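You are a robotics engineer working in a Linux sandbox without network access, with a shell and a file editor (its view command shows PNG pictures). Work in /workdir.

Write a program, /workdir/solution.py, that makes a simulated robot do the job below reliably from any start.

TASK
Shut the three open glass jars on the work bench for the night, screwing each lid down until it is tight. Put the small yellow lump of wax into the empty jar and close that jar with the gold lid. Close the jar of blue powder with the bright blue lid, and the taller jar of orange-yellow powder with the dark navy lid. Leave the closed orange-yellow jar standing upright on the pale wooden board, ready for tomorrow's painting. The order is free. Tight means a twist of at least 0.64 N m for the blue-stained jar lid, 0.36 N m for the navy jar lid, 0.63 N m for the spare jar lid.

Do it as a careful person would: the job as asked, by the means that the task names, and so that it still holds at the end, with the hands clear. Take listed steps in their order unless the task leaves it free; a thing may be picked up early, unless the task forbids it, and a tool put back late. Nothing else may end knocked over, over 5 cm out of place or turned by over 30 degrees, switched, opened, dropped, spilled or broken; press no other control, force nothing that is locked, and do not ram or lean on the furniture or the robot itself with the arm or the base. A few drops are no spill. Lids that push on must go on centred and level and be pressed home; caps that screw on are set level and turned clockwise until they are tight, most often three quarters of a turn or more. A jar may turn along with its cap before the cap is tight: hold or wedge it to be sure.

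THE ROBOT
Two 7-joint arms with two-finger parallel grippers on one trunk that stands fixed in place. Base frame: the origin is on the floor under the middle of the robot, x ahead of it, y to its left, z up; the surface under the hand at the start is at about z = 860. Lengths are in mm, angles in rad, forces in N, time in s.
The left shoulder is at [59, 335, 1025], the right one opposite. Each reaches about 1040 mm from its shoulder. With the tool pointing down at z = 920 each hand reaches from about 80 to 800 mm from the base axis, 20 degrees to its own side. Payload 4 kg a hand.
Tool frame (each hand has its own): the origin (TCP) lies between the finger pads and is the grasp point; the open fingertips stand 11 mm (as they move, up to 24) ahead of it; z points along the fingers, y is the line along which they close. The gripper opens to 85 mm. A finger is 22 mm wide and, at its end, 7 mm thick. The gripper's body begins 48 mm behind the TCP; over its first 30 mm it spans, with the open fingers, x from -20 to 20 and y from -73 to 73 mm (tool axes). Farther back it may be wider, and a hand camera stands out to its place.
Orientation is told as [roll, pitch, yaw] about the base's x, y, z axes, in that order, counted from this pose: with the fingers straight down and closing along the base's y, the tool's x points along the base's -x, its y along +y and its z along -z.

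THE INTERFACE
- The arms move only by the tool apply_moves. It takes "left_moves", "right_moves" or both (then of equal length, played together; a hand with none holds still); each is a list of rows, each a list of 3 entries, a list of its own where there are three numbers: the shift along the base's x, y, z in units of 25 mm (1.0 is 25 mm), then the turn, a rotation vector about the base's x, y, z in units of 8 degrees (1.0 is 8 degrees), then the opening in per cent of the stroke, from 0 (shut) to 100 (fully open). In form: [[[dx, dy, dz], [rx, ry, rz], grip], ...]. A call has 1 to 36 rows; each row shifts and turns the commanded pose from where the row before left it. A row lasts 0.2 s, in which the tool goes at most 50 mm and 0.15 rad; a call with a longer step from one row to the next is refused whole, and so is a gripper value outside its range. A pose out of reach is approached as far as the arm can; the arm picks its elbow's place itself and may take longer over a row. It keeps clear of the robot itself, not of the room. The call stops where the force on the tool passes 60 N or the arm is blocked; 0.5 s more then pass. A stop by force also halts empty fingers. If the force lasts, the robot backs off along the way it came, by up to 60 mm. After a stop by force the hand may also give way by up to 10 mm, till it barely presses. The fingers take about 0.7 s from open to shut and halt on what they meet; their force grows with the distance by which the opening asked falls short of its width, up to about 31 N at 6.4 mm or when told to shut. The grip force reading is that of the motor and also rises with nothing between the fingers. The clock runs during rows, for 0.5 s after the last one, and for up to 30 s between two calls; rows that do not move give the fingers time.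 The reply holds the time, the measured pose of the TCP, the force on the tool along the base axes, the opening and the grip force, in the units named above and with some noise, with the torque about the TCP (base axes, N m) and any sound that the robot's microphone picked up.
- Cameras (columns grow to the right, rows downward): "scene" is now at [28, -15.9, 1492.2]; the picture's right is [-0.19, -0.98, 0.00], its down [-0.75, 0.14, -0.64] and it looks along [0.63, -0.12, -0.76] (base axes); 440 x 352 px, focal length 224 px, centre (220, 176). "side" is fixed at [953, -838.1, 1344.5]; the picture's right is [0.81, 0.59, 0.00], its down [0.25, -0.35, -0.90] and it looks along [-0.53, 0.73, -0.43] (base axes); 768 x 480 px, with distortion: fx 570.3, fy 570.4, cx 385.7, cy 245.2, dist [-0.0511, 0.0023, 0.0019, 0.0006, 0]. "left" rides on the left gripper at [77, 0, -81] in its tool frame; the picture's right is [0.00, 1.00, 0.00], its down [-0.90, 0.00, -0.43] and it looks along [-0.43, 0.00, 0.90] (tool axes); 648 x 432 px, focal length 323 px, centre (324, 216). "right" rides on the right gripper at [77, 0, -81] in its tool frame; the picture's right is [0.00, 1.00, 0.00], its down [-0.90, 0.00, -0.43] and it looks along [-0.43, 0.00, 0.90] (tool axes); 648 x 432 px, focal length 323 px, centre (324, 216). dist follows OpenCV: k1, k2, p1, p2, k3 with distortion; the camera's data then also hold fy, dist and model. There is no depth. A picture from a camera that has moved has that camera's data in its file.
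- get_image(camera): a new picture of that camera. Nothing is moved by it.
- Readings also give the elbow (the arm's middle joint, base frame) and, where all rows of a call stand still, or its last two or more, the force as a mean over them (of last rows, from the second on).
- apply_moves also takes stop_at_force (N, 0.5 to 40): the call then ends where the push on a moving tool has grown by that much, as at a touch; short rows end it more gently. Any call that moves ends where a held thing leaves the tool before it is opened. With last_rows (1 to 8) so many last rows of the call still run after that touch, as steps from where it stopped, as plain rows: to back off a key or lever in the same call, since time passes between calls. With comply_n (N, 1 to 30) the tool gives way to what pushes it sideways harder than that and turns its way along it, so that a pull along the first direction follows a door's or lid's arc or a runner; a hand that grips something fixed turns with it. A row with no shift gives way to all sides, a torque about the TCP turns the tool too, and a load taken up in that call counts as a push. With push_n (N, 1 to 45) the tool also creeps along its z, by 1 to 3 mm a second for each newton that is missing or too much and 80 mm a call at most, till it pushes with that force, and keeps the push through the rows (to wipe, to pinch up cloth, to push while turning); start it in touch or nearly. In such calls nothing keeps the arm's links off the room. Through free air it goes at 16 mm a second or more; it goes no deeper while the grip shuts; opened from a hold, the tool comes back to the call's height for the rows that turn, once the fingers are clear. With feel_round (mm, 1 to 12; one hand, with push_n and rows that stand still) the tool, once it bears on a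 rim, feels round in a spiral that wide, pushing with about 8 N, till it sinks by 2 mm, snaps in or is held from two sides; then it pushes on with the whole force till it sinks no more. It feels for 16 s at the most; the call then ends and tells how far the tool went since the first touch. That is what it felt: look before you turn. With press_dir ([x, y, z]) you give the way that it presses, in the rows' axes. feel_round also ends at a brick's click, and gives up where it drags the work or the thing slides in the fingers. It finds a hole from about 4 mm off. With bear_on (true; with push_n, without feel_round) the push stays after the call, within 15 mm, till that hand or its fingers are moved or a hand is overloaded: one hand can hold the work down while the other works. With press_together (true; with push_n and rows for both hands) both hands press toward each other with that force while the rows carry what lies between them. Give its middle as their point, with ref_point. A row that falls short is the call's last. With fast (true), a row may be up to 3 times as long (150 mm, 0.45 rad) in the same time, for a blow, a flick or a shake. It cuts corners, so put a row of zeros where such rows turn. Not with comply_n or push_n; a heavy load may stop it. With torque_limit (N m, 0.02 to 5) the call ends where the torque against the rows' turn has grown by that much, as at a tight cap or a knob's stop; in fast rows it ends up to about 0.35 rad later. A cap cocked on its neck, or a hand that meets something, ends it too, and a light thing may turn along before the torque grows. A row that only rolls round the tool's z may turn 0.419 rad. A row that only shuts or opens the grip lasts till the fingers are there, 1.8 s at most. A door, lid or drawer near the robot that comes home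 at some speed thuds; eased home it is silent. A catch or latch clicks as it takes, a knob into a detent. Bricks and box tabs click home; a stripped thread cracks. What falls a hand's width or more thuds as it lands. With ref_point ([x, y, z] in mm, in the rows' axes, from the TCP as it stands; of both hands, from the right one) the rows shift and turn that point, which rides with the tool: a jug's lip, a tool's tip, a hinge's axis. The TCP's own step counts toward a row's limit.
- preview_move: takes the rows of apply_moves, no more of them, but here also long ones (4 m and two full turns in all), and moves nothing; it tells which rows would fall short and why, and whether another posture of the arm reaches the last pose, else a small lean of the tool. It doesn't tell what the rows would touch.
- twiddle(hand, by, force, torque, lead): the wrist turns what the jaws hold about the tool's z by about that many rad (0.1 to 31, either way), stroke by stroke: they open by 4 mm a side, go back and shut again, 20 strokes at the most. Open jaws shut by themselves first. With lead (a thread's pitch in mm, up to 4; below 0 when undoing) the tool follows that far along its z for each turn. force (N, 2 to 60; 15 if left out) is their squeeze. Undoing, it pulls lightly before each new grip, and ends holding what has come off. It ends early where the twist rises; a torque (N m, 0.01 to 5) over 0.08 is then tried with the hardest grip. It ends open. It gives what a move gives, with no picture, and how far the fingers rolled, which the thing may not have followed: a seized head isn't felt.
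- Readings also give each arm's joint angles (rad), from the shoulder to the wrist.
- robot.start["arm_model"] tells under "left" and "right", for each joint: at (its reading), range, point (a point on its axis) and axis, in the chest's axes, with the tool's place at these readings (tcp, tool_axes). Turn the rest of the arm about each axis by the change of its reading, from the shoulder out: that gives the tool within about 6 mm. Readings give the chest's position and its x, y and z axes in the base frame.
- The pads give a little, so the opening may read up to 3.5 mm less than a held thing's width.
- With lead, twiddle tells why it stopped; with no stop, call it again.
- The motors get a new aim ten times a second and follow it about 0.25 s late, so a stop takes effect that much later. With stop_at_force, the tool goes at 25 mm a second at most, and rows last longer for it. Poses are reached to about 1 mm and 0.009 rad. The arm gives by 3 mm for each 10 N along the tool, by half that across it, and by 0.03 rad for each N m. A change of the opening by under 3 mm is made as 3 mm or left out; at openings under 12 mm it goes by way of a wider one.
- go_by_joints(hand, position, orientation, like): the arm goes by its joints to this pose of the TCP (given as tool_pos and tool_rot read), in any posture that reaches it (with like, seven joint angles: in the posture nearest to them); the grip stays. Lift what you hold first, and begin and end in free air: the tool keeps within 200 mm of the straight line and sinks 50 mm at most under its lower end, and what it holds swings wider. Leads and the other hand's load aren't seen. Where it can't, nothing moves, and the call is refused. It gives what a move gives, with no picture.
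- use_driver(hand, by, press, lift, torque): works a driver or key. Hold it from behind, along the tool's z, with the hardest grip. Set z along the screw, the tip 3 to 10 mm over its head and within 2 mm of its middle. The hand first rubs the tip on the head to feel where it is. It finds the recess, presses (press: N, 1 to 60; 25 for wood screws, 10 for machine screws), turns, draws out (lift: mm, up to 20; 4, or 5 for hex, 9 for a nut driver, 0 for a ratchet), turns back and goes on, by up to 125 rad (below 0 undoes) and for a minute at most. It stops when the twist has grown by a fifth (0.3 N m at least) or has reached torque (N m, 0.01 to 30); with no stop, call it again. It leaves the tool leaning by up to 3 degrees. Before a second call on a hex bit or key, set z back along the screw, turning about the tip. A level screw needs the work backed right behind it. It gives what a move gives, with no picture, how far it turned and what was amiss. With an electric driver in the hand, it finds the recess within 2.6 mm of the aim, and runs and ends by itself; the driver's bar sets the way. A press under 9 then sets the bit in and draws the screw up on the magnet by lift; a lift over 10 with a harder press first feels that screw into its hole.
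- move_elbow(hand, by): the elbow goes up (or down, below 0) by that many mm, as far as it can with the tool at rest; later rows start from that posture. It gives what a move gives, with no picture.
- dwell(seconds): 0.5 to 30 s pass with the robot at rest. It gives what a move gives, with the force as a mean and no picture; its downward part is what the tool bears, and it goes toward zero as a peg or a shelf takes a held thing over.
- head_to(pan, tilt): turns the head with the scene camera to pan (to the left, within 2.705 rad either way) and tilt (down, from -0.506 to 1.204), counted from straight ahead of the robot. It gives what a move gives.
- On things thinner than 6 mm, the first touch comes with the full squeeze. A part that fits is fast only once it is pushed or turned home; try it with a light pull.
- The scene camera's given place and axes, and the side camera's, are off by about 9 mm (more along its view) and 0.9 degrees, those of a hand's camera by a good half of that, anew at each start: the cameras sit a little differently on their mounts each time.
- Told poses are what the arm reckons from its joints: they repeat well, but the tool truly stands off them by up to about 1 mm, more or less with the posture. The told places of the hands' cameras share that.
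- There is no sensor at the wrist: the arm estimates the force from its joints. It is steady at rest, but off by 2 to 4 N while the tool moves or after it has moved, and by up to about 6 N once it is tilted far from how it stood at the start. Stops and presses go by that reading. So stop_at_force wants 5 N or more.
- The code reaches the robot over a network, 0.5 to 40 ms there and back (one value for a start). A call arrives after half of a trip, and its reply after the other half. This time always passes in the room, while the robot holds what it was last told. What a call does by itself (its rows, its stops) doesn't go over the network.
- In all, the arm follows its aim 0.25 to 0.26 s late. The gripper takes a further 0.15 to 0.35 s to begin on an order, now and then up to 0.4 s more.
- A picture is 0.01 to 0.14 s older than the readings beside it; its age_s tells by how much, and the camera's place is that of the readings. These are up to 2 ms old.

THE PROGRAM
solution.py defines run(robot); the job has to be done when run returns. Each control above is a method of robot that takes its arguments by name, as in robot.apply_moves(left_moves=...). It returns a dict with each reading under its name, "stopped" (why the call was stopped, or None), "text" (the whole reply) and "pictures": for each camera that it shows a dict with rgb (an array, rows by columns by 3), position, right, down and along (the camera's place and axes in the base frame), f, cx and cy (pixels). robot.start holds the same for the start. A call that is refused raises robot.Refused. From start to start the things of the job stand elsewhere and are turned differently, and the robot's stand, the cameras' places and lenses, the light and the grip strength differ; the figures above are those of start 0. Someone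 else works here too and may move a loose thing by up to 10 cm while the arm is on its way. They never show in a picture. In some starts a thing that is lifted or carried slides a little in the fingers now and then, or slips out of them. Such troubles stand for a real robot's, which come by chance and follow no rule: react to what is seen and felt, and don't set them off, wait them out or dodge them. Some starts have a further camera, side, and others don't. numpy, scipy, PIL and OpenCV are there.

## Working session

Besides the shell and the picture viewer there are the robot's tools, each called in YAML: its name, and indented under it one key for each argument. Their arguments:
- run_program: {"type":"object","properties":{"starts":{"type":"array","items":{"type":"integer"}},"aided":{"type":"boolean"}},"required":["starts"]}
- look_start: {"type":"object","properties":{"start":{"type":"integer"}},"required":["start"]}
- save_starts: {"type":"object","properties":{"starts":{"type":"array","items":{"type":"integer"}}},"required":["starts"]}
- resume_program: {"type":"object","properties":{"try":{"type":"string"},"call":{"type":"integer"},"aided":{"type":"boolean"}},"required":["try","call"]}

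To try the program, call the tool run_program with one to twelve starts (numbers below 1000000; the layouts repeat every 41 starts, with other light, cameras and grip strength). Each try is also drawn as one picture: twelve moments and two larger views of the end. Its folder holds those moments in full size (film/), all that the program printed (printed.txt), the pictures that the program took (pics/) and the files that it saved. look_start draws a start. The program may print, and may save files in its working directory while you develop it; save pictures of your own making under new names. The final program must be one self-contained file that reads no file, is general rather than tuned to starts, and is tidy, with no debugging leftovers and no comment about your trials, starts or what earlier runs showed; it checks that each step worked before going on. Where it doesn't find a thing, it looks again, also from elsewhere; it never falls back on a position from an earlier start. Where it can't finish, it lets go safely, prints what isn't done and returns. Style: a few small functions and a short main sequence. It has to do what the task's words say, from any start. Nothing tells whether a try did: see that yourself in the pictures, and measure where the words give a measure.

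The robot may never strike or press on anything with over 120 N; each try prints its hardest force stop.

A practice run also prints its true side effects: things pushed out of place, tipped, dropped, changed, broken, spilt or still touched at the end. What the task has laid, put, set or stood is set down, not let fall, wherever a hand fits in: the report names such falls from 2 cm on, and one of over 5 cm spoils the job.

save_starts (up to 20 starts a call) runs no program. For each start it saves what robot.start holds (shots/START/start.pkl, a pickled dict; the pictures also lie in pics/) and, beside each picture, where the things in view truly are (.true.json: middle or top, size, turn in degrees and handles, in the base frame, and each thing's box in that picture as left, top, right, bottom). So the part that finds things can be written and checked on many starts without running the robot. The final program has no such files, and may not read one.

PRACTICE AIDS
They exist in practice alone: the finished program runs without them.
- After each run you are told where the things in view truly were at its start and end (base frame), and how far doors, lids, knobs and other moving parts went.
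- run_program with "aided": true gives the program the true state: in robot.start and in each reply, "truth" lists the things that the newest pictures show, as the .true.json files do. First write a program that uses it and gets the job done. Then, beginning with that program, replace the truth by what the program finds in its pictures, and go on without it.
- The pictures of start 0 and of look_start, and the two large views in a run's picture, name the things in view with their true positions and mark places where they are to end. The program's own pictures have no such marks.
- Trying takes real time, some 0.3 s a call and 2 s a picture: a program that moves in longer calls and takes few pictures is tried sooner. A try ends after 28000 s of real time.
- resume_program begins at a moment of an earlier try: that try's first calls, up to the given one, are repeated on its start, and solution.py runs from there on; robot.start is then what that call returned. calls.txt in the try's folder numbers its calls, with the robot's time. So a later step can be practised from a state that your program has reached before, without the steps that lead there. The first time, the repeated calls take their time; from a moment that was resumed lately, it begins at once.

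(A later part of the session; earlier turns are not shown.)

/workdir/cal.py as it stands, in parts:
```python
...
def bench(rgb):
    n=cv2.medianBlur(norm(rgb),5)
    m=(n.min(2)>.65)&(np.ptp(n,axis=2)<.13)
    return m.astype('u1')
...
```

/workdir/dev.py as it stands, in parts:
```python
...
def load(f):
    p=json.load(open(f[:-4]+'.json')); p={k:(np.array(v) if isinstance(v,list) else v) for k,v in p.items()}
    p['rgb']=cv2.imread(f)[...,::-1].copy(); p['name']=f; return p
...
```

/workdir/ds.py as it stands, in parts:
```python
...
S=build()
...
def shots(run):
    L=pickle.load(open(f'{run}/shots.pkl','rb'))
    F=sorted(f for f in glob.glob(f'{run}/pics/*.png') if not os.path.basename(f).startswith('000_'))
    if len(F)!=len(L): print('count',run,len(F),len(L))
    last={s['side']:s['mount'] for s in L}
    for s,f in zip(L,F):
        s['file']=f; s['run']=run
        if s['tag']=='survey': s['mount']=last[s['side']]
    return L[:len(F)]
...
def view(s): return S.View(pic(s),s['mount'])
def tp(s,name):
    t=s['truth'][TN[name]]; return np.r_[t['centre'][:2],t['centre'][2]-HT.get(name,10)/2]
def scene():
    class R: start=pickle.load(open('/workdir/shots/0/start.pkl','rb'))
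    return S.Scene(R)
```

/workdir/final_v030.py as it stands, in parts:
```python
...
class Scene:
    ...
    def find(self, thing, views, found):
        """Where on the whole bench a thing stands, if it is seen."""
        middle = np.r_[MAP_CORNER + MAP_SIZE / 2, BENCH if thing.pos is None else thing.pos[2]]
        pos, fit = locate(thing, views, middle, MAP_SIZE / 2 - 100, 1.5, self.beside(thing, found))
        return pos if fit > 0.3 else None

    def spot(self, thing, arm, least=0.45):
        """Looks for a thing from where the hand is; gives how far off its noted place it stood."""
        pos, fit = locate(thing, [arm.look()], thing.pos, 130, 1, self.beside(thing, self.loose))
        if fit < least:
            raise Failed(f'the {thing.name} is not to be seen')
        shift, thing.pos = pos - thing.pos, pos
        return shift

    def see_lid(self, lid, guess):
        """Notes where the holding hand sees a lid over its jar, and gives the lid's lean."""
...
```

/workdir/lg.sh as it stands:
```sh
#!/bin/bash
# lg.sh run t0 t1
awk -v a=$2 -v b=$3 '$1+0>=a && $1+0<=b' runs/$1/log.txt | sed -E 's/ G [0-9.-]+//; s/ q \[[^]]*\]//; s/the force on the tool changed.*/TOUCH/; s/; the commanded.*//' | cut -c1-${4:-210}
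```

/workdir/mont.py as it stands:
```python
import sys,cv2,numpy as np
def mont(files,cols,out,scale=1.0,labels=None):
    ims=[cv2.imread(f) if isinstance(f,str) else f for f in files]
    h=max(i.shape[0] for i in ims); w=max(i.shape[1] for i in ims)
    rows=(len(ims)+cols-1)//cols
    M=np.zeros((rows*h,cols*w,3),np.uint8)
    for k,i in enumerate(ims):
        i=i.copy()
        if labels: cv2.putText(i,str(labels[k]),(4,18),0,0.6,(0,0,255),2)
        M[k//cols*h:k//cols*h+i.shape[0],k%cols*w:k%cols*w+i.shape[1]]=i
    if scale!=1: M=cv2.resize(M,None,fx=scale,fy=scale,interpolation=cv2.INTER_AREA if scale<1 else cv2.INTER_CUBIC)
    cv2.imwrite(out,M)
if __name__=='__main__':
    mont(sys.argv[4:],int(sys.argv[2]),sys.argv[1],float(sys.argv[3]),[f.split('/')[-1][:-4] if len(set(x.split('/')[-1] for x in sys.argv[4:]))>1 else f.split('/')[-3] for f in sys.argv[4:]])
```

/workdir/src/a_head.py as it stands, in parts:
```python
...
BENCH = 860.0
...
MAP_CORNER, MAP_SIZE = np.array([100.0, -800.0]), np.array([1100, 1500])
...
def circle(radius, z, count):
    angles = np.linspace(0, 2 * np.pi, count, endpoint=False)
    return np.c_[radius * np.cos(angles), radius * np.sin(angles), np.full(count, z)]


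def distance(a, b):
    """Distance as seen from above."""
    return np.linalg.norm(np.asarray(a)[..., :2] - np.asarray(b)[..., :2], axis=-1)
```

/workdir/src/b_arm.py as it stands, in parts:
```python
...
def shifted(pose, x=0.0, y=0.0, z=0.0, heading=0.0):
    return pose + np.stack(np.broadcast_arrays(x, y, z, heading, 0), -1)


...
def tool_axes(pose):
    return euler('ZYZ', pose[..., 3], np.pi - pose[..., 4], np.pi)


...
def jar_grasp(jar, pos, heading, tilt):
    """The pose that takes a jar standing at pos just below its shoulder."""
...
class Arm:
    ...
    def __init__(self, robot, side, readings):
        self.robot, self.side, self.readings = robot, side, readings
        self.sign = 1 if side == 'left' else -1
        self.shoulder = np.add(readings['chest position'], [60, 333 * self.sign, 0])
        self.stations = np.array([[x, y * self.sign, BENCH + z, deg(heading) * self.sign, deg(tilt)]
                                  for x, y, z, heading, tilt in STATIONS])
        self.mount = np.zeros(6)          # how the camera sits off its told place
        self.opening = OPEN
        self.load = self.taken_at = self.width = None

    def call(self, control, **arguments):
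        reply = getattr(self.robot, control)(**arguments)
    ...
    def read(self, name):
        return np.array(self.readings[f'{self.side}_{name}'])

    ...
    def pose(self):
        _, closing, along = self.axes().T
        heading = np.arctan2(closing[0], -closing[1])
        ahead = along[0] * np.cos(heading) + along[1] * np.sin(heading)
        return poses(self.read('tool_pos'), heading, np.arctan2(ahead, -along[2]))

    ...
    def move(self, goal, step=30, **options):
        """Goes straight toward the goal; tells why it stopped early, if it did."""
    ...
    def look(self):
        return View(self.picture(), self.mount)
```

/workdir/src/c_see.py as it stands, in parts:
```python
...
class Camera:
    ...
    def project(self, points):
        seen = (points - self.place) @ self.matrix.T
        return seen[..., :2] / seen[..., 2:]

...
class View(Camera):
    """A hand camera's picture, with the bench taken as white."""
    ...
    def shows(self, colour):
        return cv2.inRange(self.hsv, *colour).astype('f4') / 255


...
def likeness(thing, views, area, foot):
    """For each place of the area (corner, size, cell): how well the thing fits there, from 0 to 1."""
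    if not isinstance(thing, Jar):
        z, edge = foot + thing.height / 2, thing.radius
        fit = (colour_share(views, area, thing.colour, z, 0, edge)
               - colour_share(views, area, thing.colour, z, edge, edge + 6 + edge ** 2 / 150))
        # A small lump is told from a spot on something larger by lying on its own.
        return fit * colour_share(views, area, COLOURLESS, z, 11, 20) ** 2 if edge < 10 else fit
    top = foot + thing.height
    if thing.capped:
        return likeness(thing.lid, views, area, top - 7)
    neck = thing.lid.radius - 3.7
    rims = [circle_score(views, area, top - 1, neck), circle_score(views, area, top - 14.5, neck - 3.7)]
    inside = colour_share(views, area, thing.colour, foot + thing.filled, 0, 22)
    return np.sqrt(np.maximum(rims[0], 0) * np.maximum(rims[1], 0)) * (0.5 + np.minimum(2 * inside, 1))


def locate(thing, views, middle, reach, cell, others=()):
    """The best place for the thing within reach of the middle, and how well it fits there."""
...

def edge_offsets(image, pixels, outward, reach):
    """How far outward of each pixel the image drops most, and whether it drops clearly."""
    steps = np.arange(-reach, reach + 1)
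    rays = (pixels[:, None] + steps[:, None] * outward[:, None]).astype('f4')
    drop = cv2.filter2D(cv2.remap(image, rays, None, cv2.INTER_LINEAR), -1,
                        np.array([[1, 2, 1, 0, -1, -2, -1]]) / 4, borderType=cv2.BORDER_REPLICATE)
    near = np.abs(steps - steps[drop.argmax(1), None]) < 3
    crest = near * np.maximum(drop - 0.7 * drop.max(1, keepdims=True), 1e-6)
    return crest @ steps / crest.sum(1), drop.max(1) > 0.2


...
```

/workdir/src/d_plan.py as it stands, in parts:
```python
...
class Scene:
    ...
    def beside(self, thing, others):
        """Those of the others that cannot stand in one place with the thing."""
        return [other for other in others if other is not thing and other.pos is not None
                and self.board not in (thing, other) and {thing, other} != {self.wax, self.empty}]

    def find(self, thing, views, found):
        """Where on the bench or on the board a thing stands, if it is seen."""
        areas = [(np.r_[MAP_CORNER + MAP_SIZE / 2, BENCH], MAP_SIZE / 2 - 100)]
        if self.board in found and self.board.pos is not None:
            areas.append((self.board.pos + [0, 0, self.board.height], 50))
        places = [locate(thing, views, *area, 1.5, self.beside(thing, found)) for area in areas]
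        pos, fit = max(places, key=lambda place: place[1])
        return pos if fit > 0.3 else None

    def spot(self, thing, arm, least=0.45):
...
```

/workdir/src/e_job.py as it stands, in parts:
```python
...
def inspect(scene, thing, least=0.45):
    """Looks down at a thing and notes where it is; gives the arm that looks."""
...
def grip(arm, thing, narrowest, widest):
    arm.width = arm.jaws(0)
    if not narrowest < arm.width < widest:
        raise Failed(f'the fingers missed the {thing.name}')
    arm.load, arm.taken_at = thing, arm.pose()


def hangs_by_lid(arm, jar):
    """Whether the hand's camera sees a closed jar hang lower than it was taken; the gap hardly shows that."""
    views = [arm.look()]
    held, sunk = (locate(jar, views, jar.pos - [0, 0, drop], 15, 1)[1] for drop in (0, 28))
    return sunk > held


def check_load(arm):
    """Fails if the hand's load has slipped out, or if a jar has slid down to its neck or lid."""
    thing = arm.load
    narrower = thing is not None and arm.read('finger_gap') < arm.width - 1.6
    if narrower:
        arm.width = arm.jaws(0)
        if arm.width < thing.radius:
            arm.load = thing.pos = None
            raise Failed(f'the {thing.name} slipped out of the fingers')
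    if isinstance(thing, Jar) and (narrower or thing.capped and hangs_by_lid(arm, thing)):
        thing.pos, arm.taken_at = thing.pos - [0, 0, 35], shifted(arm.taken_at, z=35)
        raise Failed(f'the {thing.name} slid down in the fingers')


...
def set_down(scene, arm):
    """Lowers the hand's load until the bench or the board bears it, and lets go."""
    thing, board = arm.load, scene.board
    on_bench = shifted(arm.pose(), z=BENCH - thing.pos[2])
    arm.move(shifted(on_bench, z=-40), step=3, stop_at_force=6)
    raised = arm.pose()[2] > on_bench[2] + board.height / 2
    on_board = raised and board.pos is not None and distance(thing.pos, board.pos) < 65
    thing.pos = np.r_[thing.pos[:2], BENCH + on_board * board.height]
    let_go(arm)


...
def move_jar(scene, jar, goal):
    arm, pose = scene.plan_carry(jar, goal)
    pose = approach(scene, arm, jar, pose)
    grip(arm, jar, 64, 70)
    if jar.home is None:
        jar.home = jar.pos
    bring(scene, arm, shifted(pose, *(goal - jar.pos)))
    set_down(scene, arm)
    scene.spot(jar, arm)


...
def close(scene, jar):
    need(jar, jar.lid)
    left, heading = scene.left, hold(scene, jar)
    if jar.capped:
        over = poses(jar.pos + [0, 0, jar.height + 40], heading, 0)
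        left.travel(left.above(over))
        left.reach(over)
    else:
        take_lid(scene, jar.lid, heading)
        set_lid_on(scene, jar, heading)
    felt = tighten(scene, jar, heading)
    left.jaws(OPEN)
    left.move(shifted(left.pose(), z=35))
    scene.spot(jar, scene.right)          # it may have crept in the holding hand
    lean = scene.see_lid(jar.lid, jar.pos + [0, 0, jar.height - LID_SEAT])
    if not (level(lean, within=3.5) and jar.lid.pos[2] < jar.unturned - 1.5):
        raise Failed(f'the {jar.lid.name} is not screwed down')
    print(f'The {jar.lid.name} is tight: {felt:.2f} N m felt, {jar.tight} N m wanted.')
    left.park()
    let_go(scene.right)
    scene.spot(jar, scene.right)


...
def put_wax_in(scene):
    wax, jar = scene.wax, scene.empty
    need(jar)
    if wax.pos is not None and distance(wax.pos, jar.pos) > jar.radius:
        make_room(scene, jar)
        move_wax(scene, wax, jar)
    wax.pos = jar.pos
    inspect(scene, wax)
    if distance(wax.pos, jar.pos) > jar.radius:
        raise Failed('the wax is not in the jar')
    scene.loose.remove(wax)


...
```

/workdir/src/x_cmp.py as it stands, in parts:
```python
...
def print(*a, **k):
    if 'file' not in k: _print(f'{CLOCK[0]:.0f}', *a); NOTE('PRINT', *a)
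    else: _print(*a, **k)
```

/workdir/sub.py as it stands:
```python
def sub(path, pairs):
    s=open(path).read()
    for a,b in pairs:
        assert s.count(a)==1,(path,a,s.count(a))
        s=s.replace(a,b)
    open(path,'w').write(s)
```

```bash
cd /workdir; cat > hb.py <<'E'
from ds import *
import re
D=[]
for run in sorted(glob.glob('runs/047_*')):
    L=shots(run); log=open(run+'/log.txt').read().split('\n'); locs=[l for l in log if ' LOC ' in l]
    # carry pictures: two LOC lines 28 mm apart
    P=[]
    for a,b in zip(locs,locs[1:]):
        pa=re.search(r'^ *(\S+).*\| (.*?) \[(.*?)\] fit (\S+)',a); pb=re.search(r'^ *(\S+).*\| (.*?) \[(.*?)\] fit (\S+)',b)
        za,zb=[float(p.group(3).split(',')[2]) for p in (pa,pb)]
        if pa.group(1)==pb.group(1) and pa.group(2)==pb.group(2) and abs(za-zb-28)<0.2: P.append((float(pa.group(1)),pa.group(2),za,float(pa.group(4)),float(pb.group(4))))
    for t,name,z,h,s in P:
        sh=[x for x in L if abs(x['t']-t)<0.06]
        if not sh: continue
        sh=sh[-1]; D.append(dict(sh,name=name,z=z,held=h,sunk=s,drop=z-tp(sh,name)[2]))
pickle.dump(D,open('hb.pkl','wb')); print(len(D))
from collections import defaultdict
G=defaultdict(list)
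for d in D: G[d['run'][9:],d['name'][:6],int(round(np.degrees(d['pose'][4])/3)*3),int(round(d['drop']/6)*6)].append((d['held'],d['sunk']))
for k,v in G.items(): v=np.array(v); print(k,len(v),'held',v[:,0].min(),v[:,0].max(),'sunk',v[:,1].min(),v[:,1].max())
E
python hb.py
```

```text
364
('start312', 'orange', 15, 0) 18 held 0.72 0.73 sunk 0.61 0.63
('start312', 'empty ', 15, 0) 8 held 0.7 0.75 sunk 0.55 0.63
('start313', 'orange', 30, 0) 34 held 0.68 0.73 sunk 0.63 0.7
('start313', 'orange', 30, -36) 21 held 0.55 0.57 sunk 0.36 0.36
('start313', 'orange', 30, 6) 9 held 0.7 0.71 sunk 0.67 0.68
('start313', 'orange', 30, 12) 1 held 0.67 0.67 sunk 0.72 0.72
('start313', 'orange', 30, -24) 15 held 0.56 0.58 sunk 0.37 0.37
('start313', 'orange', 30, -30) 2 held 0.56 0.57 sunk 0.37 0.37
('start313', 'blue j', 0, 0) 1 held 0.2 0.2 sunk 0.34 0.34
('start313', 'blue j', 0, -36) 1 held 0.33 0.33 sunk 0.17 0.17
('start313', 'blue j', 15, 0) 5 held 0.33 0.45 sunk 0.58 0.73
('start313', 'blue j', 15, -36) 5 held 0.6 0.66 sunk 0.44 0.46
('start313', 'blue j', 15, -6) 1 held 0.8 0.8 sunk 0.58 0.58
('start314', 'orange', 42, 0) 15 held 0.92 0.93 sunk 0.45 0.47
('start314', 'blue j', 42, 0) 10 held 0.79 0.81 sunk 0.53 0.55
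('start315', 'orange', 30, 0) 14 held 0.55 0.6 sunk 0.74 0.81
('start315', 'orange', 30, -36) 14 held 0.61 0.69 sunk 0.35 0.36
('start315', 'empty ', 0, 0) 15 held 0.77 0.79 sunk 0.43 0.44
('start315', 'blue j', 30, 0) 19 held 0.7 0.74 sunk 0.64 0.72
('start315', 'blue j', 30, -36) 31 held 0.52 0.58 sunk 0.36 0.37
('start315', 'blue j', 15, 0) 2 held 0.42 0.42 sunk 0.66 0.66
('start315', 'blue j', 15, -36) 2 held 0.67 0.67 sunk 0.53 0.54
('start315', 'blue j', 42, 0) 9 held 0.67 0.68 sunk 0.59 0.6
('start316', 'orange', 15, 0) 14 held 0.59 0.63 sunk 0.65 0.72
('start316', 'orange', 15, -36) 14 held 0.53 0.56 sunk 0.37 0.38
('start316', 'blue j', 0, 0) 7 held 0.16 0.19 sunk 0.26 0.33
('start316', 'blue j', 0, -36) 7 held 0.26 0.34 sunk 0.24 0.33
('start317', 'orange', 30, 0) 15 held 0.73 0.74 sunk 0.67 0.68
('start318', 'orange', 42, 0) 22 held 0.7 0.72 sunk 0.63 0.64
('start319', 'orange', 15, 0) 19 held 0.74 0.76 sunk 0.57 0.59
('start319', 'blue j', 15, 0) 7 held 0.31 0.67 sunk 0.66 0.75
('start319', 'blue j', 15, -36) 6 held 0.69 0.75 sunk 0.48 0.55
('start319', 'blue j', 15, 36) 1 held 0.25 0.25 sunk 0.62 0.62
```

```bash
cd /workdir; ./lg.sh 047_start318 470 612 150 | grep -v "go_by" | head -48; ./lg.sh 047_start319 1380 1410 150 | grep "LOC\|PRINT"; grep "LOC survey | orange" runs/047_start319/log.txt | tail -4
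```

```text
 471.1 l apply 14 [357.4, -190.2, 888.6] [-10.0, -0.0] gap 27.9 F [0.4, -0.6, -1.4] 
 473.0 l apply 8 [356.4, -190.2, 883.5] [-10.0, -0.0] gap 27.9 F [0.4, 0.1, 0.5] stopped in row 7 (left hand): TOUCH
 473.7 l apply 1 [356.3, -190.1, 884.4] [-10.0, -0.0] gap 27.9 F [-0.5, 0.3, -1.4] 
 475.2 l apply 3 [356.3, -190.1, 884.5] [-10.0, -0.0] gap 18.9 F [-0.4, 0.3, -1.2] 
 476.7 l apply 3 [357.2, -190.0, 884.6] [-10.0, -0.0] gap 17.7 F [0.1, 0.1, -1.0] 
 477.9 l apply 3 [357.1, -190.1, 884.6] [-10.0, -0.0] gap 17.7 F [0.1, 0.1, -1.4] 
 480.8 l apply 2 [357.2, -189.9, 909.3] [-10.0, -0.0] gap 17.7 F [1.2, -2.1, -1.4] 
 480.8    ~ wax lump [355.0, -189.0, 865.0] -> [355.0, -188.0, 890.0] -133.0 0
 481.7 l apply 2 [363.2, -161.0, 910.1] [-10.0, -0.0] gap 17.7 F [0.0, 0.1, -0.7] 
 481.7    ~ wax lump [355.0, -188.0, 890.0] -> [361.0, -159.0, 891.0] -133.0 0
 485.1 l apply 14 [422.4, 99.3, 1021.5] [-10.0, 0.0] gap 17.7 F [1.9, -0.1, -0.1] 
 485.1    ~ wax lump [361.0, -159.0, 891.0] -> [420.0, 101.0, 1002.0] -133.0 1
 485.8 l apply 1 [421.8, 99.5, 1016.9] [-10.0, 0.0] gap 17.7 F [1.1, -0.2, -1.0] 
 485.8    ~ wax lump [420.0, 101.0, 1002.0] -> [419.0, 101.0, 997.0] -132.0 1
 485.8   LOC spot empty jar | empty jar [479.4, 89.8, 860.0] fit 0.95 err [0.4, 0.8, 0.0]
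 487.2 l apply 3 [478.9, 89.9, 986.8] [-10.0, -0.0] gap 4.8 F [1.5, -0.7, -1.7] stopped in row 3 (left hand): the held thing left the tool
 487.2    ~ wax lump [419.0, 101.0, 997.0] -> [494.0, 73.0, 872.0] -49.0 95
 488.3 l apply 3 [478.8, 89.9, 986.8] [-10.0, 0.0] gap 0.0 F [1.0, -0.9, -1.8] 
 488.3 PRINT While trying to put the wax into the empty jar: the wax slipped out of the fingers.
 490.0 l apply 3 [478.8, 89.9, 986.8] [-10.0, 0.0] gap 6.0 F [0.8, -0.8, -1.9] 
 491.1 l apply 3 [478.3, 90.7, 1056.9] [-10.0, -0.0] gap 6.0 F [-0.3, 1.6, -0.7] 
 491.9 l apply 1 [479.1, 90.4, 1070.2] [-10.0, -0.0] gap 6.0 F [-0.1, 0.0, -0.9] 
 494.0 l apply 3 [478.9, 89.8, 1070.4] [-10.0, -0.0] gap 84.9 F [-0.7, -0.2, -0.7] 
 599.3   LOC survey | board [524.2, -377.3, 860.0] fit 0.48 err [2.2, -3.3, 0.0]
 599.3   LOC survey | orange-yellow jar [528.4, -376.5, 860.0] fit 0.62 err [0.4, -0.5, -18.0]
 599.3   LOC survey | orange-yellow jar [526.7, -375.4, 878.0] fit 0.83 err [-1.3, 0.6, 0.0]
 599.3   LOC survey | blue jar [606.1, 155.4, 860.0] fit 0.83 err [1.1, 0.4, 0.0]
 599.3   LOC survey | blue jar [477.4, -347.5, 878.0] fit 0.06 err [-127.6, -502.5, 18.0]
 599.3   LOC survey | empty jar [479.1, 88.8, 860.0] fit 0.83 err [0.1, -0.2, 0.0]
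 599.3   LOC survey | empty jar [477.4, -347.5, 878.0] fit 0.06 err [-1.6, -436.5, 18.0]
 599.3   LOC survey | bright blue lid [530.8, 299.7, 860.0] fit 0.9 err [0.8, -0.3, 0.0]
 599.3   LOC survey | bright blue lid [383.2, -518.3, 878.0] fit 0.0 err [-146.8, -818.3, 18.0]
 599.3   LOC survey | gold lid [430.5, 249.8, 860.0] fit 0.9 err [0.5, -0.2, 0.0]
 599.3   LOC survey | gold lid [474.7, -381.8, 878.0] fit 0.0 err [44.7, -631.8, 18.0]
 599.3   LOC survey | wax [865.1, 60.3, 860.0] fit 0.15 err [371.1, -12.7, -7.0]
 599.3   LOC survey | wax [405.7, -495.8, 878.0] fit 0.0 err [-88.3, -568.8, 11.0]
 611.2   LOC spot wax | wax [493.1, 72.8, 860.0] fit 0.29 err [-0.9, -0.2, -7.0]
 611.2 PRINT While trying to put the wax into the empty jar: the wax is not to be seen.
1385.2   LOC spot blue jar capped | blue jar [684.9, 171.9, 894.6] fit 0.31 err [-1.1, -4.1, 0.6]
1385.2   LOC spot blue jar capped | blue jar [682.5, 175.7, 866.6] fit 0.67 err [-3.5, -0.3, -27.4]
1385.2 PRINT While trying to put the blue jar back: the blue jar slid down in the fingers.
1385.2   LOC spot blue jar capped | blue jar [680.2, 175.4, 859.6] fit 0.69 err [-5.8, -0.6, -34.4]
1385.2   LOC spot blue jar capped | blue jar [669.9, 170.4, 831.6] fit 0.54 err [-16.1, -5.6, -62.4]
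1395.9 PRINT Not done: put the blue jar back.
1397.3   LOC spot board | board [442.6, -467.5, 860.0] fit 0.44 err [0.6, 6.5, 0.0]
1401.8   LOC spot orange-yellow jar capped | orange-yellow jar [443.9, -474.7, 860.0] fit 0.82 err [1.9, -7.7, -18.0]
1402.9   LOC spot orange-yellow jar capped | orange-yellow jar [442.9, -478.7, 860.0] fit 0.7 err [0.9, -11.7, -18.0]
1408.4 PRINT While trying to leave the orange-yellow jar on the board: the fingers missed the orange-yellow jar.
2031.2   LOC survey | orange-yellow jar [446.3, -474.2, 860.0] fit 0.52 err [2.3, -7.2, -18.0]
2031.2   LOC survey | orange-yellow jar [445.5, -464.9, 878.0] fit 0.42 err [1.5, 2.1, 0.0]
2154.9   LOC survey | orange-yellow jar [444.9, -474.1, 860.0] fit 0.43 err [1.9, -7.1, -18.0]
2154.9   LOC survey | orange-yellow jar [442.8, -466.7, 878.0] fit 0.39 err [-0.2, 0.3, 0.0]
```

```bash
cd /workdir; python - <<'E'
from ds import *
D=pickle.load(open('hb.pkl','rb')); ims=[];lab=[];seen=set()
for d in D:
    k=(d['run'][14:],d['name'][:4],int(round(np.degrees(d['pose'][4]))/5+.5))
    if k in seen or abs(d['drop'])>20 and d['drop']<0: continue
    seen.add(k); ims.append(cv2.imread(d['file'])); lab.append(f"{k} {d['drop']:.0f}")
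d=[d for d in D if d['drop']>20]
for x in d: ims.append(cv2.imread(x['file'])); lab.append('slid')
s=[x for x in shots('runs/047_start318') if x['tag']=='spot wax' and x['t']>600][0]; ims.append(cv2.imread(s['file'])); lab.append('wax')
mont(ims,5,'v/a.png',0.5,lab)
E
grep -h "LOC spot wax" runs/03[34]_*/log.txt runs/04[17]_*/log.txt | awk '{for(i=1;i<=NF;i++) if($i=="fit") print $(i+1)}' | sort -n | head -30 | tr '\n' ' '
```

```text
0.25 0.26 0.27 0.29 0.29 0.29 0.48 0.52 0.53 0.55 0.61 0.62 0.62 0.65 0.68 0.68 0.69 0.7 0.72 0.73 0.73 0.73 0.74 0.74 0.74 0.76 0.76 0.77 0.77 0.77 
```

View /workdir/v/a.png

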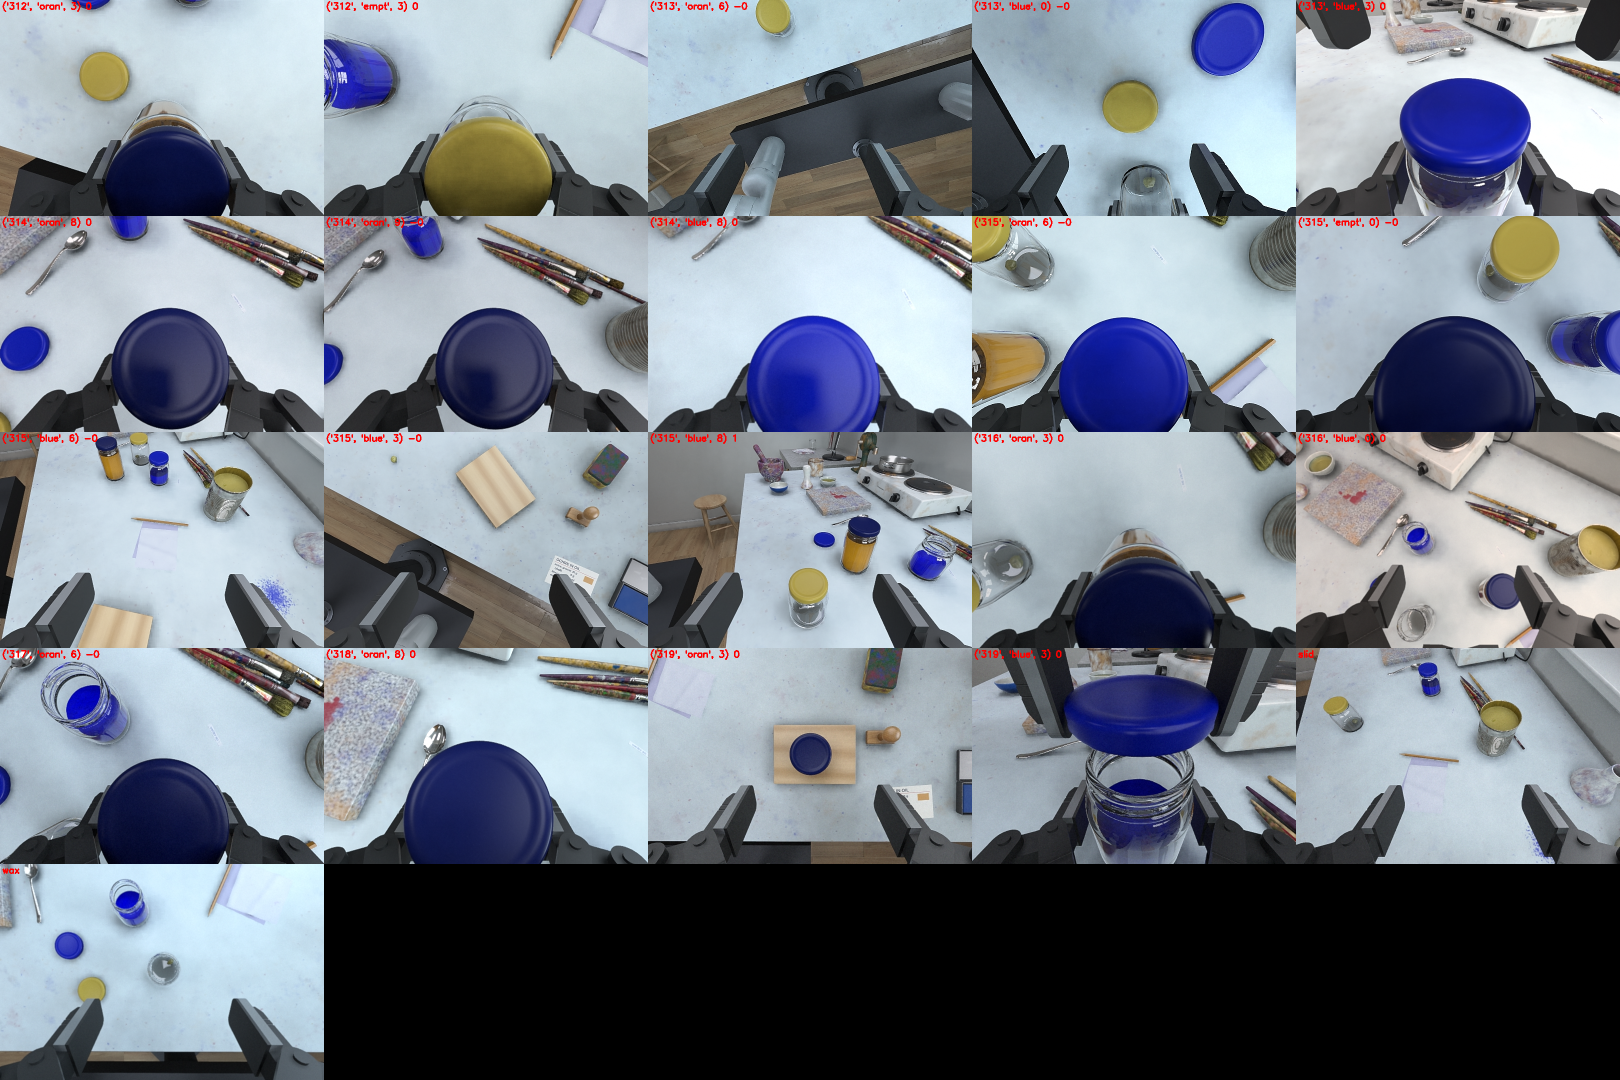

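```bash
cd /workdir; python - <<'E'
from sub import sub
sub('ds.py',[("""F=sorted(f for f in glob.glob(f'{run}/pics/*.png') if not os.path.basename(f).startswith('000_'))""","""F=sorted((f for f in glob.glob(f'{run}/pics/*.png') if not os.path.basename(f).startswith('000_')),key=lambda f:int(os.path.basename(f).split('_')[0]))""")])
sub('src/c_see.py',[('''def edge_offsets(''','''def lid_share(jar, view):
    """How much of a ring just inside the edge of a closed jar's lid shows the lid's hue, in light or shade."""
    low, high = jar.lid.colour
    pixels = view.project(jar.pos + circle(0.85 * jar.lid.radius, jar.height + 2, 72)).astype('f4')
    return cv2.remap(view.shows(((*low[:2], 0.03), (*high[:2], 2))), pixels[None], None, cv2.INTER_LINEAR).mean()


def edge_offsets(''')])
sub('src/b_arm.py',[("""        self.load = self.taken_at = self.width = None
""","""        self.load = self.taken_at = self.width = None
        self.lid_seen = 0.0               # how much the camera saw of a carried jar's lid at first
""")])
sub('src/d_plan.py',[('''        """Where on the bench or on the board a thing stands, if it is seen."""
        areas = [(np.r_[MAP_CORNER + MAP_SIZE / 2, BENCH], MAP_SIZE / 2 - 100)]
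        if self.board in found and self.board.pos is not None:
            areas.append((self.board.pos + [0, 0, self.board.height], 50))
        places = [locate(thing, views, *area, 1.5, self.beside(thing, found)) for area in areas]
        pos, fit = max(places, key=lambda place: place[1])
        return pos if fit > 0.3 else None
''','''        """Where on the whole bench a thing stands, if it is seen."""
        middle = np.r_[MAP_CORNER + MAP_SIZE / 2, BENCH if thing.pos is None else thing.pos[2]]
        pos, fit = locate(thing, views, middle, MAP_SIZE / 2 - 100, 1.5, self.beside(thing, found))
        if fit <= 0.3:
            return None
        if isinstance(thing, Jar) and self.board.pos is not None and pos[2] != self.ground(pos)[2]:
            return locate(thing, views, self.ground(pos), 20, 1.5)[0]
        return pos

    def ground(self, pos):
        """Where a jar over pos would stand: on the board, or on the bench."""
        over_board = self.board.pos is not None and distance(pos, self.board.pos) < 65
        return np.r_[pos[:2], BENCH + over_board * self.board.height]
''')])
sub('src/e_job.py',[('''def hangs_by_lid(arm, jar):
    """Whether the hand's camera sees a closed jar hang lower than it was taken; the gap hardly shows that."""
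    views = [arm.look()]
    held, sunk = (locate(jar, views, jar.pos - [0, 0, drop], 15, 1)[1] for drop in (0, 28))
    return sunk > held


''',''),
('''    if isinstance(thing, Jar) and (narrower or thing.capped and hangs_by_lid(arm, thing)):
        thing.pos, arm.taken_at = thing.pos - [0, 0, 35], shifted(arm.taken_at, z=35)
''','''    if not isinstance(thing, Jar):
        return
    # A lid is nearly as wide as its jar, so only the camera tells surely that a closed jar has slid.
    if narrower or arm.lid_seen and lid_share(thing, arm.look()) < 0.6 * arm.lid_seen:
        thing.pos, arm.taken_at, arm.lid_seen = thing.pos - [0, 0, 35], shifted(arm.taken_at, z=35), 0
'''),
("    arm.load, arm.taken_at = thing, arm.pose()\n","    arm.load, arm.taken_at, arm.lid_seen = thing, arm.pose(), 0\n"),
('''    if jar.home is None:
        jar.home = jar.pos
''','''    if jar.capped:
        arm.lid_seen = lid_share(jar, arm.look())
    if jar.home is None:
        jar.home = jar.pos
'''),
('''    thing, board = arm.load, scene.board
    on_bench = shifted(arm.pose(), z=BENCH - thing.pos[2])
    arm.move(shifted(on_bench, z=-40), step=3, stop_at_force=6)
    raised = arm.pose()[2] > on_bench[2] + board.height / 2
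    on_board = raised and board.pos is not None and distance(thing.pos, board.pos) < 65
    thing.pos = np.r_[thing.pos[:2], BENCH + on_board * board.height]
''','''    thing = arm.load
    on_bench = shifted(arm.pose(), z=BENCH - thing.pos[2])
    arm.move(shifted(on_bench, z=-40), step=3, stop_at_force=6)
    raised = arm.pose()[2] > on_bench[2] + scene.board.height / 2
    thing.pos = scene.ground(thing.pos) if raised else np.r_[thing.pos[:2], BENCH]
'''),
("    inspect(scene, wax)\n","    inspect(scene, wax, least=0.12)\n")])
E
python hb.py >/dev/null; cat > hb2.py <<'E'
from ds import *
from collections import defaultdict
D=pickle.load(open('hb.pkl','rb')); sc=scene(); J={j.name:j for j in sc.jars}; G=defaultdict(list); rng=np.random.default_rng(0)
for d in D:
    if d['drop']<-15: continue
    jar=J[d['name']]; v=view(d); t=tp(d,jar.name); r=[]
    jar.pos=np.r_[t[:2]+rng.normal(0,1.2,2),d['z']]; r.append(S.lid_share(jar,v))
    for up in (5,10,20): jar.pos=t+[0,0,up]; r.append(S.lid_share(jar,v))
    G[d['run'][14:],d['name'][:6],int(round(np.degrees(d['pose'][4])/3)*3),int(round(d['drop']/6)*6)].append(r)
for k,v in G.items(): v=np.array(v); print(k,len(v),'held %.2f-%.2f'%(v[:,0].min(),v[:,0].max()),'5/10/20 mm:',v[:,1:].max(0).round(2))
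jar=sc.tall
for r,pos in (('043',[659,91,860]),('042',[591.4,-378.5,860+42.6])):
    f=sorted(glob.glob(f'runs/{r}_start304/pics/*right.png'))[-1]; j=json.load(open(f[:-4]+'.json'))
    jar.pos=np.array(pos,float); print(r,S.lid_share(jar,S.View(dict(j,rgb=cv2.imread(f)[...,::-1].copy()),np.zeros(6))))
# false wax in an empty jar
F=[]
for run in sorted(glob.glob('runs/03[34]_*')+glob.glob('runs/04[17]_*')):
    for s in shots(run):
        if s['tag']=='spot empty jar' and 'wax lump' in s['truth']:
            j=tp(s,'empty jar')
            if S.distance(j,tp(s,'wax'))>90: sc.wax.pos=None; F.append(S.locate(sc.wax,[view(s)],j,34,1)[1])
print(len(F),np.sort(F)[-6:].round(3))
E
time python hb2.py
```

```text
('312', 'orange', 15, 0) 18 held 0.60-0.68 5/10/20 mm: [0.54 0.42 0.31]
('312', 'empty ', 15, 0) 8 held 0.71-0.76 5/10/20 mm: [0.61 0.44 0.3 ]
('313', 'orange', 30, 0) 34 held 0.58-0.79 5/10/20 mm: [0.68 0.39 0.19]
('313', 'orange', 30, 6) 9 held 0.49-0.75 5/10/20 mm: [0.75 0.41 0.16]
('313', 'orange', 30, 12) 1 held 0.46-0.46 5/10/20 mm: [0.72 0.41 0.15]
('313', 'blue j', 0, 0) 1 held 0.57-0.57 5/10/20 mm: [0.45 0.34 0.  ]
('313', 'blue j', 15, 0) 5 held 0.57-0.60 5/10/20 mm: [0.53 0.4  0.29]
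('313', 'blue j', 15, -6) 1 held 1.00-1.00 5/10/20 mm: [0.6  0.47 0.35]
('314', 'orange', 42, 0) 15 held 0.85-1.00 5/10/20 mm: [1.   0.54 0.08]
('314', 'blue j', 42, 0) 10 held 0.74-0.79 5/10/20 mm: [0.76 0.44 0.  ]
('315', 'orange', 30, 0) 14 held 0.52-0.68 5/10/20 mm: [0.57 0.34 0.15]
('315', 'empty ', 0, 0) 15 held 0.53-0.65 5/10/20 mm: [0.45 0.35 0.17]
('315', 'blue j', 30, 0) 19 held 0.58-0.88 5/10/20 mm: [0.79 0.43 0.22]
('315', 'blue j', 15, 0) 2 held 0.65-0.68 5/10/20 mm: [0.51 0.41 0.29]
('315', 'blue j', 42, 0) 9 held 0.57-0.76 5/10/20 mm: [0.7 0.  0. ]
('316', 'orange', 15, 0) 14 held 0.52-0.65 5/10/20 mm: [0.51 0.41 0.29]
('316', 'blue j', 0, 0) 7 held 0.84-1.00 5/10/20 mm: [0.49 0.39 0.25]
('317', 'orange', 30, 0) 15 held 0.68-0.74 5/10/20 mm: [0.68 0.44 0.27]
('318', 'orange', 42, 0) 22 held 0.54-0.79 5/10/20 mm: [0.74 0.19 0.  ]
('319', 'orange', 15, 0) 19 held 0.57-0.74 5/10/20 mm: [0.55 0.42 0.31]
('319', 'blue j', 15, 0) 7 held 0.46-1.00 5/10/20 mm: [0.85 0.46 0.35]
('319', 'blue j', 15, 36) 1 held 0.22-0.22 5/10/20 mm: [0.85 0.46 0.35]
043 0.6251899
042 0.28100586
60 [0. 0. 0. 0. 0. 0.]
real	0m20.858s
user	0m20.064s
sys	0m1.142s
```

```bash
cd /workdir; cat > hb3.py <<'E'
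from ds import *
sc=scene(); jar=sc.tall; jar.pos=np.array([500,0,860.])
for k in (0.7,0.75,0.8,0.85):
  print('ring',k)
  for tilt in (0,15,30,42,54,65,74):
    g=S.jar_grasp(jar,jar.pos,0.,np.radians(tilt)); A=S.tool_axes(g)
    cam=S.Camera(dict(position=g[:3]+A@[77,0,-81],right=A@[0,1,0],down=A@[-.9,0,-.43],along=A@[-.43,0,.9],f=323,cx=324,cy=216),np.zeros(6))
    ring=cam.project(jar.pos+S.circle(k*32,118,72)); o=[]
    for d in (0,5,10,15,20,25,30):
        pts=np.vstack([S.circle(32,108,60),S.circle(32,115.5,60),S.circle(29.5,118,60)])+jar.pos-[0,0,d]
        m=np.zeros((432,648),'u1'); cv2.fillConvexPoly(m,cv2.convexHull(cam.project(pts).round().astype('i4')),1)
        o.append(cv2.remap(m.astype('f4'),ring[None].astype('f4'),None,1).mean())
    print('  ',tilt,'%.2f'%o[0],(np.array(o[1:])/o[0]).round(2))
E
python hb3.py; grep -h -B6 "slid down" runs/03[34]_*/log.txt runs/041_*/log.txt runs/047_start318/log.txt | grep -E "~ .* jar \[|slid" | cut -c1-130 | head -24
```

```text
ring 0.7
   0 0.74 [1.   0.66 0.54 0.47 0.39 0.32]
   15 0.75 [1.   0.88 0.72 0.61 0.54 0.5 ]
   30 0.85 [1.   1.   0.96 0.73 0.61 0.54]
   42 1.00 [1.   1.   1.   1.   1.   0.91]
   54 1.00 [1.   1.   0.74 0.6  0.51 0.45]
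   65 1.00 [1.   0.67 0.54 0.46 0.4  0.38]
   74 1.00 [0.98 0.55 0.46 0.38 0.35 0.29]
ring 0.75
   0 0.74 [0.85 0.62 0.51 0.43 0.4  0.32]
   15 0.74 [1.   0.79 0.66 0.58 0.51 0.47]
   30 0.81 [1.   1.   0.78 0.64 0.53 0.48]
   42 1.00 [1. 1. 1. 1. 0. 0.]
   54 1.00 [1.   0.92 0.61 0.49 0.43 0.38]
   65 1.00 [1.   0.6  0.49 0.42 0.38 0.35]
   74 1.00 [0.71 0.5  0.42 0.38 0.32 0.29]
ring 0.8
   0 0.71 [0.77 0.61 0.5  0.45 0.37 0.33]
   15 0.71 [0.98 0.73 0.61 0.53 0.49 0.45]
   30 0.79 [1.   0.88 0.66 0.54 0.46 0.39]
   42 0.90 [1. 1. 1. 0. 0. 0.]
   54 1.00 [1.   0.65 0.49 0.4  0.35 0.31]
   65 1.00 [0.75 0.51 0.43 0.38 0.35 0.32]
   74 1.00 [0.58 0.46 0.38 0.35 0.31 0.29]
ring 0.85
   0 0.70 [0.7  0.56 0.5  0.42 0.38 0.34]
   15 0.71 [0.82 0.65 0.57 0.49 0.45 0.41]
   30 0.76 [1.   0.68 0.5  0.43 0.36 0.31]
   42 0.85 [1. 1. 0. 0. 0. 0.]
   54 1.00 [0.82 0.49 0.39 0.32 0.26 0.23]
   65 1.00 [0.58 0.44 0.38 0.35 0.32 0.29]
   74 1.00 [0.51 0.4  0.35 0.32 0.29 0.26]
 124.3    ~ ochre pigment jar [894.0, -158.0, 918.0] -> [893.0, -158.0, 963.0] 177.0 0
 125.8    ~ ochre pigment jar [893.0, -158.0, 963.0] -> [868.0, -133.0, 920.0] -175.0 3
 127.0 PRINT While trying to close the orange-yellow jar: the orange-yellow jar slid down in the fingers.
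 761.5 PRINT While trying to put the blue jar back: the blue jar slid down in the fingers.
 412.9    ~ spare jar [396.0, 51.0, 928.0] -> [425.0, 63.0, 928.0] 51.0 0
 413.8    ~ spare jar [425.0, 63.0, 928.0] -> [452.0, 77.0, 928.0] 52.0 0
 415.4    ~ spare jar [452.0, 77.0, 928.0] -> [480.0, 83.0, 903.0] 53.0 0
 416.5 PRINT While trying to put the wax into the empty jar: the empty jar slid down in the fingers.
 295.7 PRINT While trying to put the wax into the empty jar: the empty jar slid down in the fingers.
 257.6    ~ ochre pigment jar [505.0, 177.0, 949.0] -> [487.0, 139.0, 950.0] 41.0 0
 259.4    ~ ochre pigment jar [487.0, 139.0, 950.0] -> [490.0, 116.0, 919.0] 45.0 3
 260.5 PRINT While trying to stand the orange-yellow jar on the board: the orange-yellow jar slid down in the fingers.
 433.2    ~ spare jar [481.0, 111.0, 928.0] -> [452.0, 99.0, 904.0] 150.0 2
 434.3 PRINT While trying to put the jar with the wax back: the empty jar slid down in the fingers.
 132.3    ~ ochre pigment jar [736.0, -224.0, 918.0] -> [739.0, -223.0, 918.0] -109.0 1
 133.4 PRINT While trying to close the orange-yellow jar: the orange-yellow jar slid down in the fingers.
1218.3    ~ spare jar [471.0, 78.0, 938.0] -> [446.0, 52.0, 938.0] 64.0 0
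1219.7    ~ spare jar [446.0, 52.0, 938.0] -> [417.0, 25.0, 903.0] 66.0 0
1220.8 PRINT While trying to put the jar with the wax back: the empty jar slid down in the fingers.
```

```bash
cd /workdir; python - <<'E'
from sub import sub
s=open('src/c_see.py').read(); a=s.index('def lid_share'); b=s.index('def edge_offsets')
open('src/c_see.py','w').write(s[:a]+'''def lid_drop(jar, view):
    """How far below its noted place a closed jar hangs: the first depth at which a ring fits on its lid's hue."""
    (low, high), drops = jar.lid.colour, np.arange(0, 41, 2)
    hue = view.shows(((*low[:2], 0.03), (*high[:2], 2)))
    rings = view.project(jar.pos + [circle(0.9 * jar.lid.radius, jar.height + 2 - drop, 72) for drop in drops])
    share = cv2.remap(hue, rings.astype('f4'), None, cv2.INTER_LINEAR, borderMode=cv2.BORDER_REPLICATE).mean(1)
    return drops[np.argmax(share > 0.85 * share.max())]


'''+s[b:])
sub('src/b_arm.py',[("""        self.lid_seen = 0.0               # how much the camera saw of a carried jar's lid at first
""","")])
sub('src/e_job.py',[
('''    if not isinstance(thing, Jar):
        return
    # A lid is nearly as wide as its jar, so only the camera tells surely that a closed jar has slid.
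    if narrower or arm.lid_seen and lid_share(thing, arm.look()) < 0.6 * arm.lid_seen:
        thing.pos, arm.taken_at, arm.lid_seen = thing.pos - [0, 0, 35], shifted(arm.taken_at, z=35), 0
''','''    # A lid is nearly as wide as its jar, so only the camera tells surely that a closed jar has slid.
    if isinstance(thing, Jar) and (narrower or thing.capped and lid_drop(thing, arm.look()) > 15):
        thing.pos, arm.taken_at = thing.pos - [0, 0, 35], shifted(arm.taken_at, z=35)
'''),
("    arm.load, arm.taken_at, arm.lid_seen = thing, arm.pose(), 0\n","    arm.load, arm.taken_at = thing, arm.pose()\n"),
('''    if jar.capped:
        arm.lid_seen = lid_share(jar, arm.look())
''','')])
E
cat > hb2.py <<'E'
from ds import *
from collections import defaultdict
D=pickle.load(open('hb.pkl','rb')); sc=scene(); J={j.name:j for j in sc.jars}; G=defaultdict(list); rng=np.random.default_rng(0)
for d in D:
    jar=J[d['name']]; v=view(d); t=tp(d,jar.name); r=[]; e=np.r_[rng.normal(0,1.5,2),0]
    jar.pos=np.r_[t[:2],d['z']]+e; r.append(S.lid_drop(jar,v))
    for up in (10,20,25,30): jar.pos=t+e+[0,0,up]; r.append(S.lid_drop(jar,v))
    G[d['run'][14:],d['name'][:6],int(round(np.degrees(d['pose'][4])/3)*3),int(round(d['drop']/6)*6)].append(r)
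for k,v in G.items(): v=np.array(v); print(k,len(v),*[f'{a}-{b}' for a,b in zip(v.min(0),v.max(0))])
jar=sc.tall
for r,pos in (('043',[659,91,860]),('042',[591.4,-378.5,860+42.6])):
    f=sorted(glob.glob(f'runs/{r}_start304/pics/*right.png'))[-1]; j=json.load(open(f[:-4]+'.json'))
    jar.pos=np.array(pos,float); print(r,S.lid_drop(jar,S.View(dict(j,rgb=cv2.imread(f)[...,::-1].copy()),np.zeros(6))))
# tilt 77 holds, many lights
R=[]
for run in sorted(glob.glob('runs/03[34]_*')+glob.glob('runs/041_*')):
  for s in shots(run):
    if s['tag'].startswith('lid'):
        jar=[j for j in sc.jars if j.lid.name==s['tag'][4:]][0]; jp=tp(s,jar.name)
        if tp(s,jar.lid.name)[2]-jp[2]<jar.height-6.5:
            v=view(s); r=[]
            for up in (0,10,25): jar.pos=jp+[0,0,up]; r.append(S.lid_drop(jar,v))
            R.append(r)
R=np.array(R); print(len(R),R.min(0),R.max(0))
E
python hb2.py
```

```text
('312', 'orange', 15, 0) 18 0-2 8-12 18-22 22-26 28-32
('312', 'empty ', 15, 0) 8 0-0 4-10 14-20 20-26 24-30
('313', 'orange', 30, 0) 34 0-16 8-24 18-34 24-34 28-36
('313', 'orange', 30, -36) 21 0-0 8-18 18-28 22-34 28-38
('313', 'orange', 30, 6) 9 4-14 8-18 18-28 24-32 28-36
('313', 'orange', 30, 12) 1 8-8 10-10 20-20 24-24 30-30
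('313', 'orange', 30, -24) 15 0-0 8-22 18-32 22-36 28-38
('313', 'orange', 30, -30) 2 0-0 12-14 22-24 28-28 32-34
('313', 'blue j', 0, 0) 1 0-0 6-6 16-16 22-22 26-26
('313', 'blue j', 0, -36) 1 0-0 4-4 14-14 20-20 24-24
('313', 'blue j', 15, 0) 5 0-0 6-10 16-20 22-24 26-30
('313', 'blue j', 15, -36) 5 0-0 6-14 16-24 20-30 26-34
('313', 'blue j', 15, -6) 1 0-0 8-8 18-18 24-24 28-28
('314', 'orange', 42, 0) 15 0-6 8-16 18-26 22-32 28-36
('314', 'blue j', 42, 0) 10 0-4 6-14 16-24 22-30 26-34
('315', 'orange', 30, 0) 14 0-10 8-20 18-30 22-36 28-36
('315', 'orange', 30, -36) 14 0-0 8-20 18-30 24-34 28-40
('315', 'empty ', 0, 0) 15 0-4 8-14 18-24 24-28 28-34
('315', 'blue j', 30, 0) 19 0-16 8-26 18-34 22-36 28-38
('315', 'blue j', 30, -36) 31 0-0 6-26 16-36 22-34 26-38
('315', 'blue j', 15, 0) 2 0-4 8-14 18-24 22-28 28-34
('315', 'blue j', 15, -36) 2 0-0 6-10 16-20 26-26 26-30
('315', 'blue j', 42, 0) 9 0-4 10-14 20-24 24-30 30-34
('316', 'orange', 15, 0) 14 0-0 6-10 16-20 22-26 26-30
('316', 'orange', 15, -36) 14 0-0 6-10 16-20 22-26 26-30
('316', 'blue j', 0, 0) 7 0-4 10-14 20-24 24-28 30-34
('316', 'blue j', 0, -36) 7 0-0 10-12 20-22 26-28 30-32
('317', 'orange', 30, 0) 15 0-10 8-20 18-30 22-36 28-34
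('318', 'orange', 42, 0) 22 0-4 8-16 18-26 22-30 28-36
('319', 'orange', 15, 0) 19 0-4 6-14 16-24 22-30 26-34
('319', 'blue j', 15, 0) 7 0-2 6-10 16-20 22-26 26-30
('319', 'blue j', 15, -36) 6 0-0 6-10 16-20 22-24 26-30
('319', 'blue j', 15, 36) 1 36-36 10-10 20-20 24-24 30-30
043 6
042 34
64 [ 0  8 24] [ 4 14 28]
```

```bash
cd /workdir; sed -i 's/circle(0.9 \* jar.lid.radius/circle(0.85 * jar.lid.radius/' src/c_see.py; python hb2.py | grep -v ", -[23][0-9])"
```

```text
('312', 'orange', 15, 0) 18 0-0 4-6 14-16 18-22 24-26
('312', 'empty ', 15, 0) 8 0-0 4-8 14-18 20-22 24-28
('313', 'orange', 30, 0) 34 0-4 4-14 14-24 18-28 24-34
('313', 'orange', 30, 6) 9 0-8 4-12 14-22 18-26 24-32
('313', 'orange', 30, 12) 1 4-4 4-4 14-14 20-20 24-24
('313', 'blue j', 0, 0) 1 0-0 4-4 14-14 18-18 24-24
('313', 'blue j', 15, 0) 5 0-0 2-4 12-14 18-20 22-24
('313', 'blue j', 15, -6) 1 0-0 6-6 16-16 22-22 26-26
('314', 'orange', 42, 0) 15 0-2 4-12 14-22 18-28 24-32
('314', 'blue j', 42, 0) 10 0-0 2-10 12-20 18-26 22-30
('315', 'orange', 30, 0) 14 0-2 4-12 14-22 20-28 24-32
('315', 'empty ', 0, 0) 15 0-0 6-8 16-18 20-24 26-28
('315', 'blue j', 30, 0) 19 0-6 4-16 14-26 20-30 24-36
('315', 'blue j', 15, 0) 2 0-0 4-10 14-20 20-24 24-30
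('315', 'blue j', 42, 0) 9 0-2 6-12 16-22 22-26 26-32
('316', 'orange', 15, 0) 14 0-0 4-6 14-16 18-20 24-26
('316', 'blue j', 0, 0) 7 0-2 8-12 18-22 24-26 28-32
('317', 'orange', 30, 0) 15 0-2 4-12 14-22 20-26 24-32
('318', 'orange', 42, 0) 22 0-2 4-12 14-22 18-26 24-32
('319', 'orange', 15, 0) 19 0-0 6-10 16-20 20-24 26-30
('319', 'blue j', 15, 0) 7 0-0 4-8 14-18 18-22 24-28
('319', 'blue j', 15, 36) 1 30-30 2-2 12-12 18-18 22-22
043 2
042 28
64 [ 0  6 22] [ 2 12 28]
```

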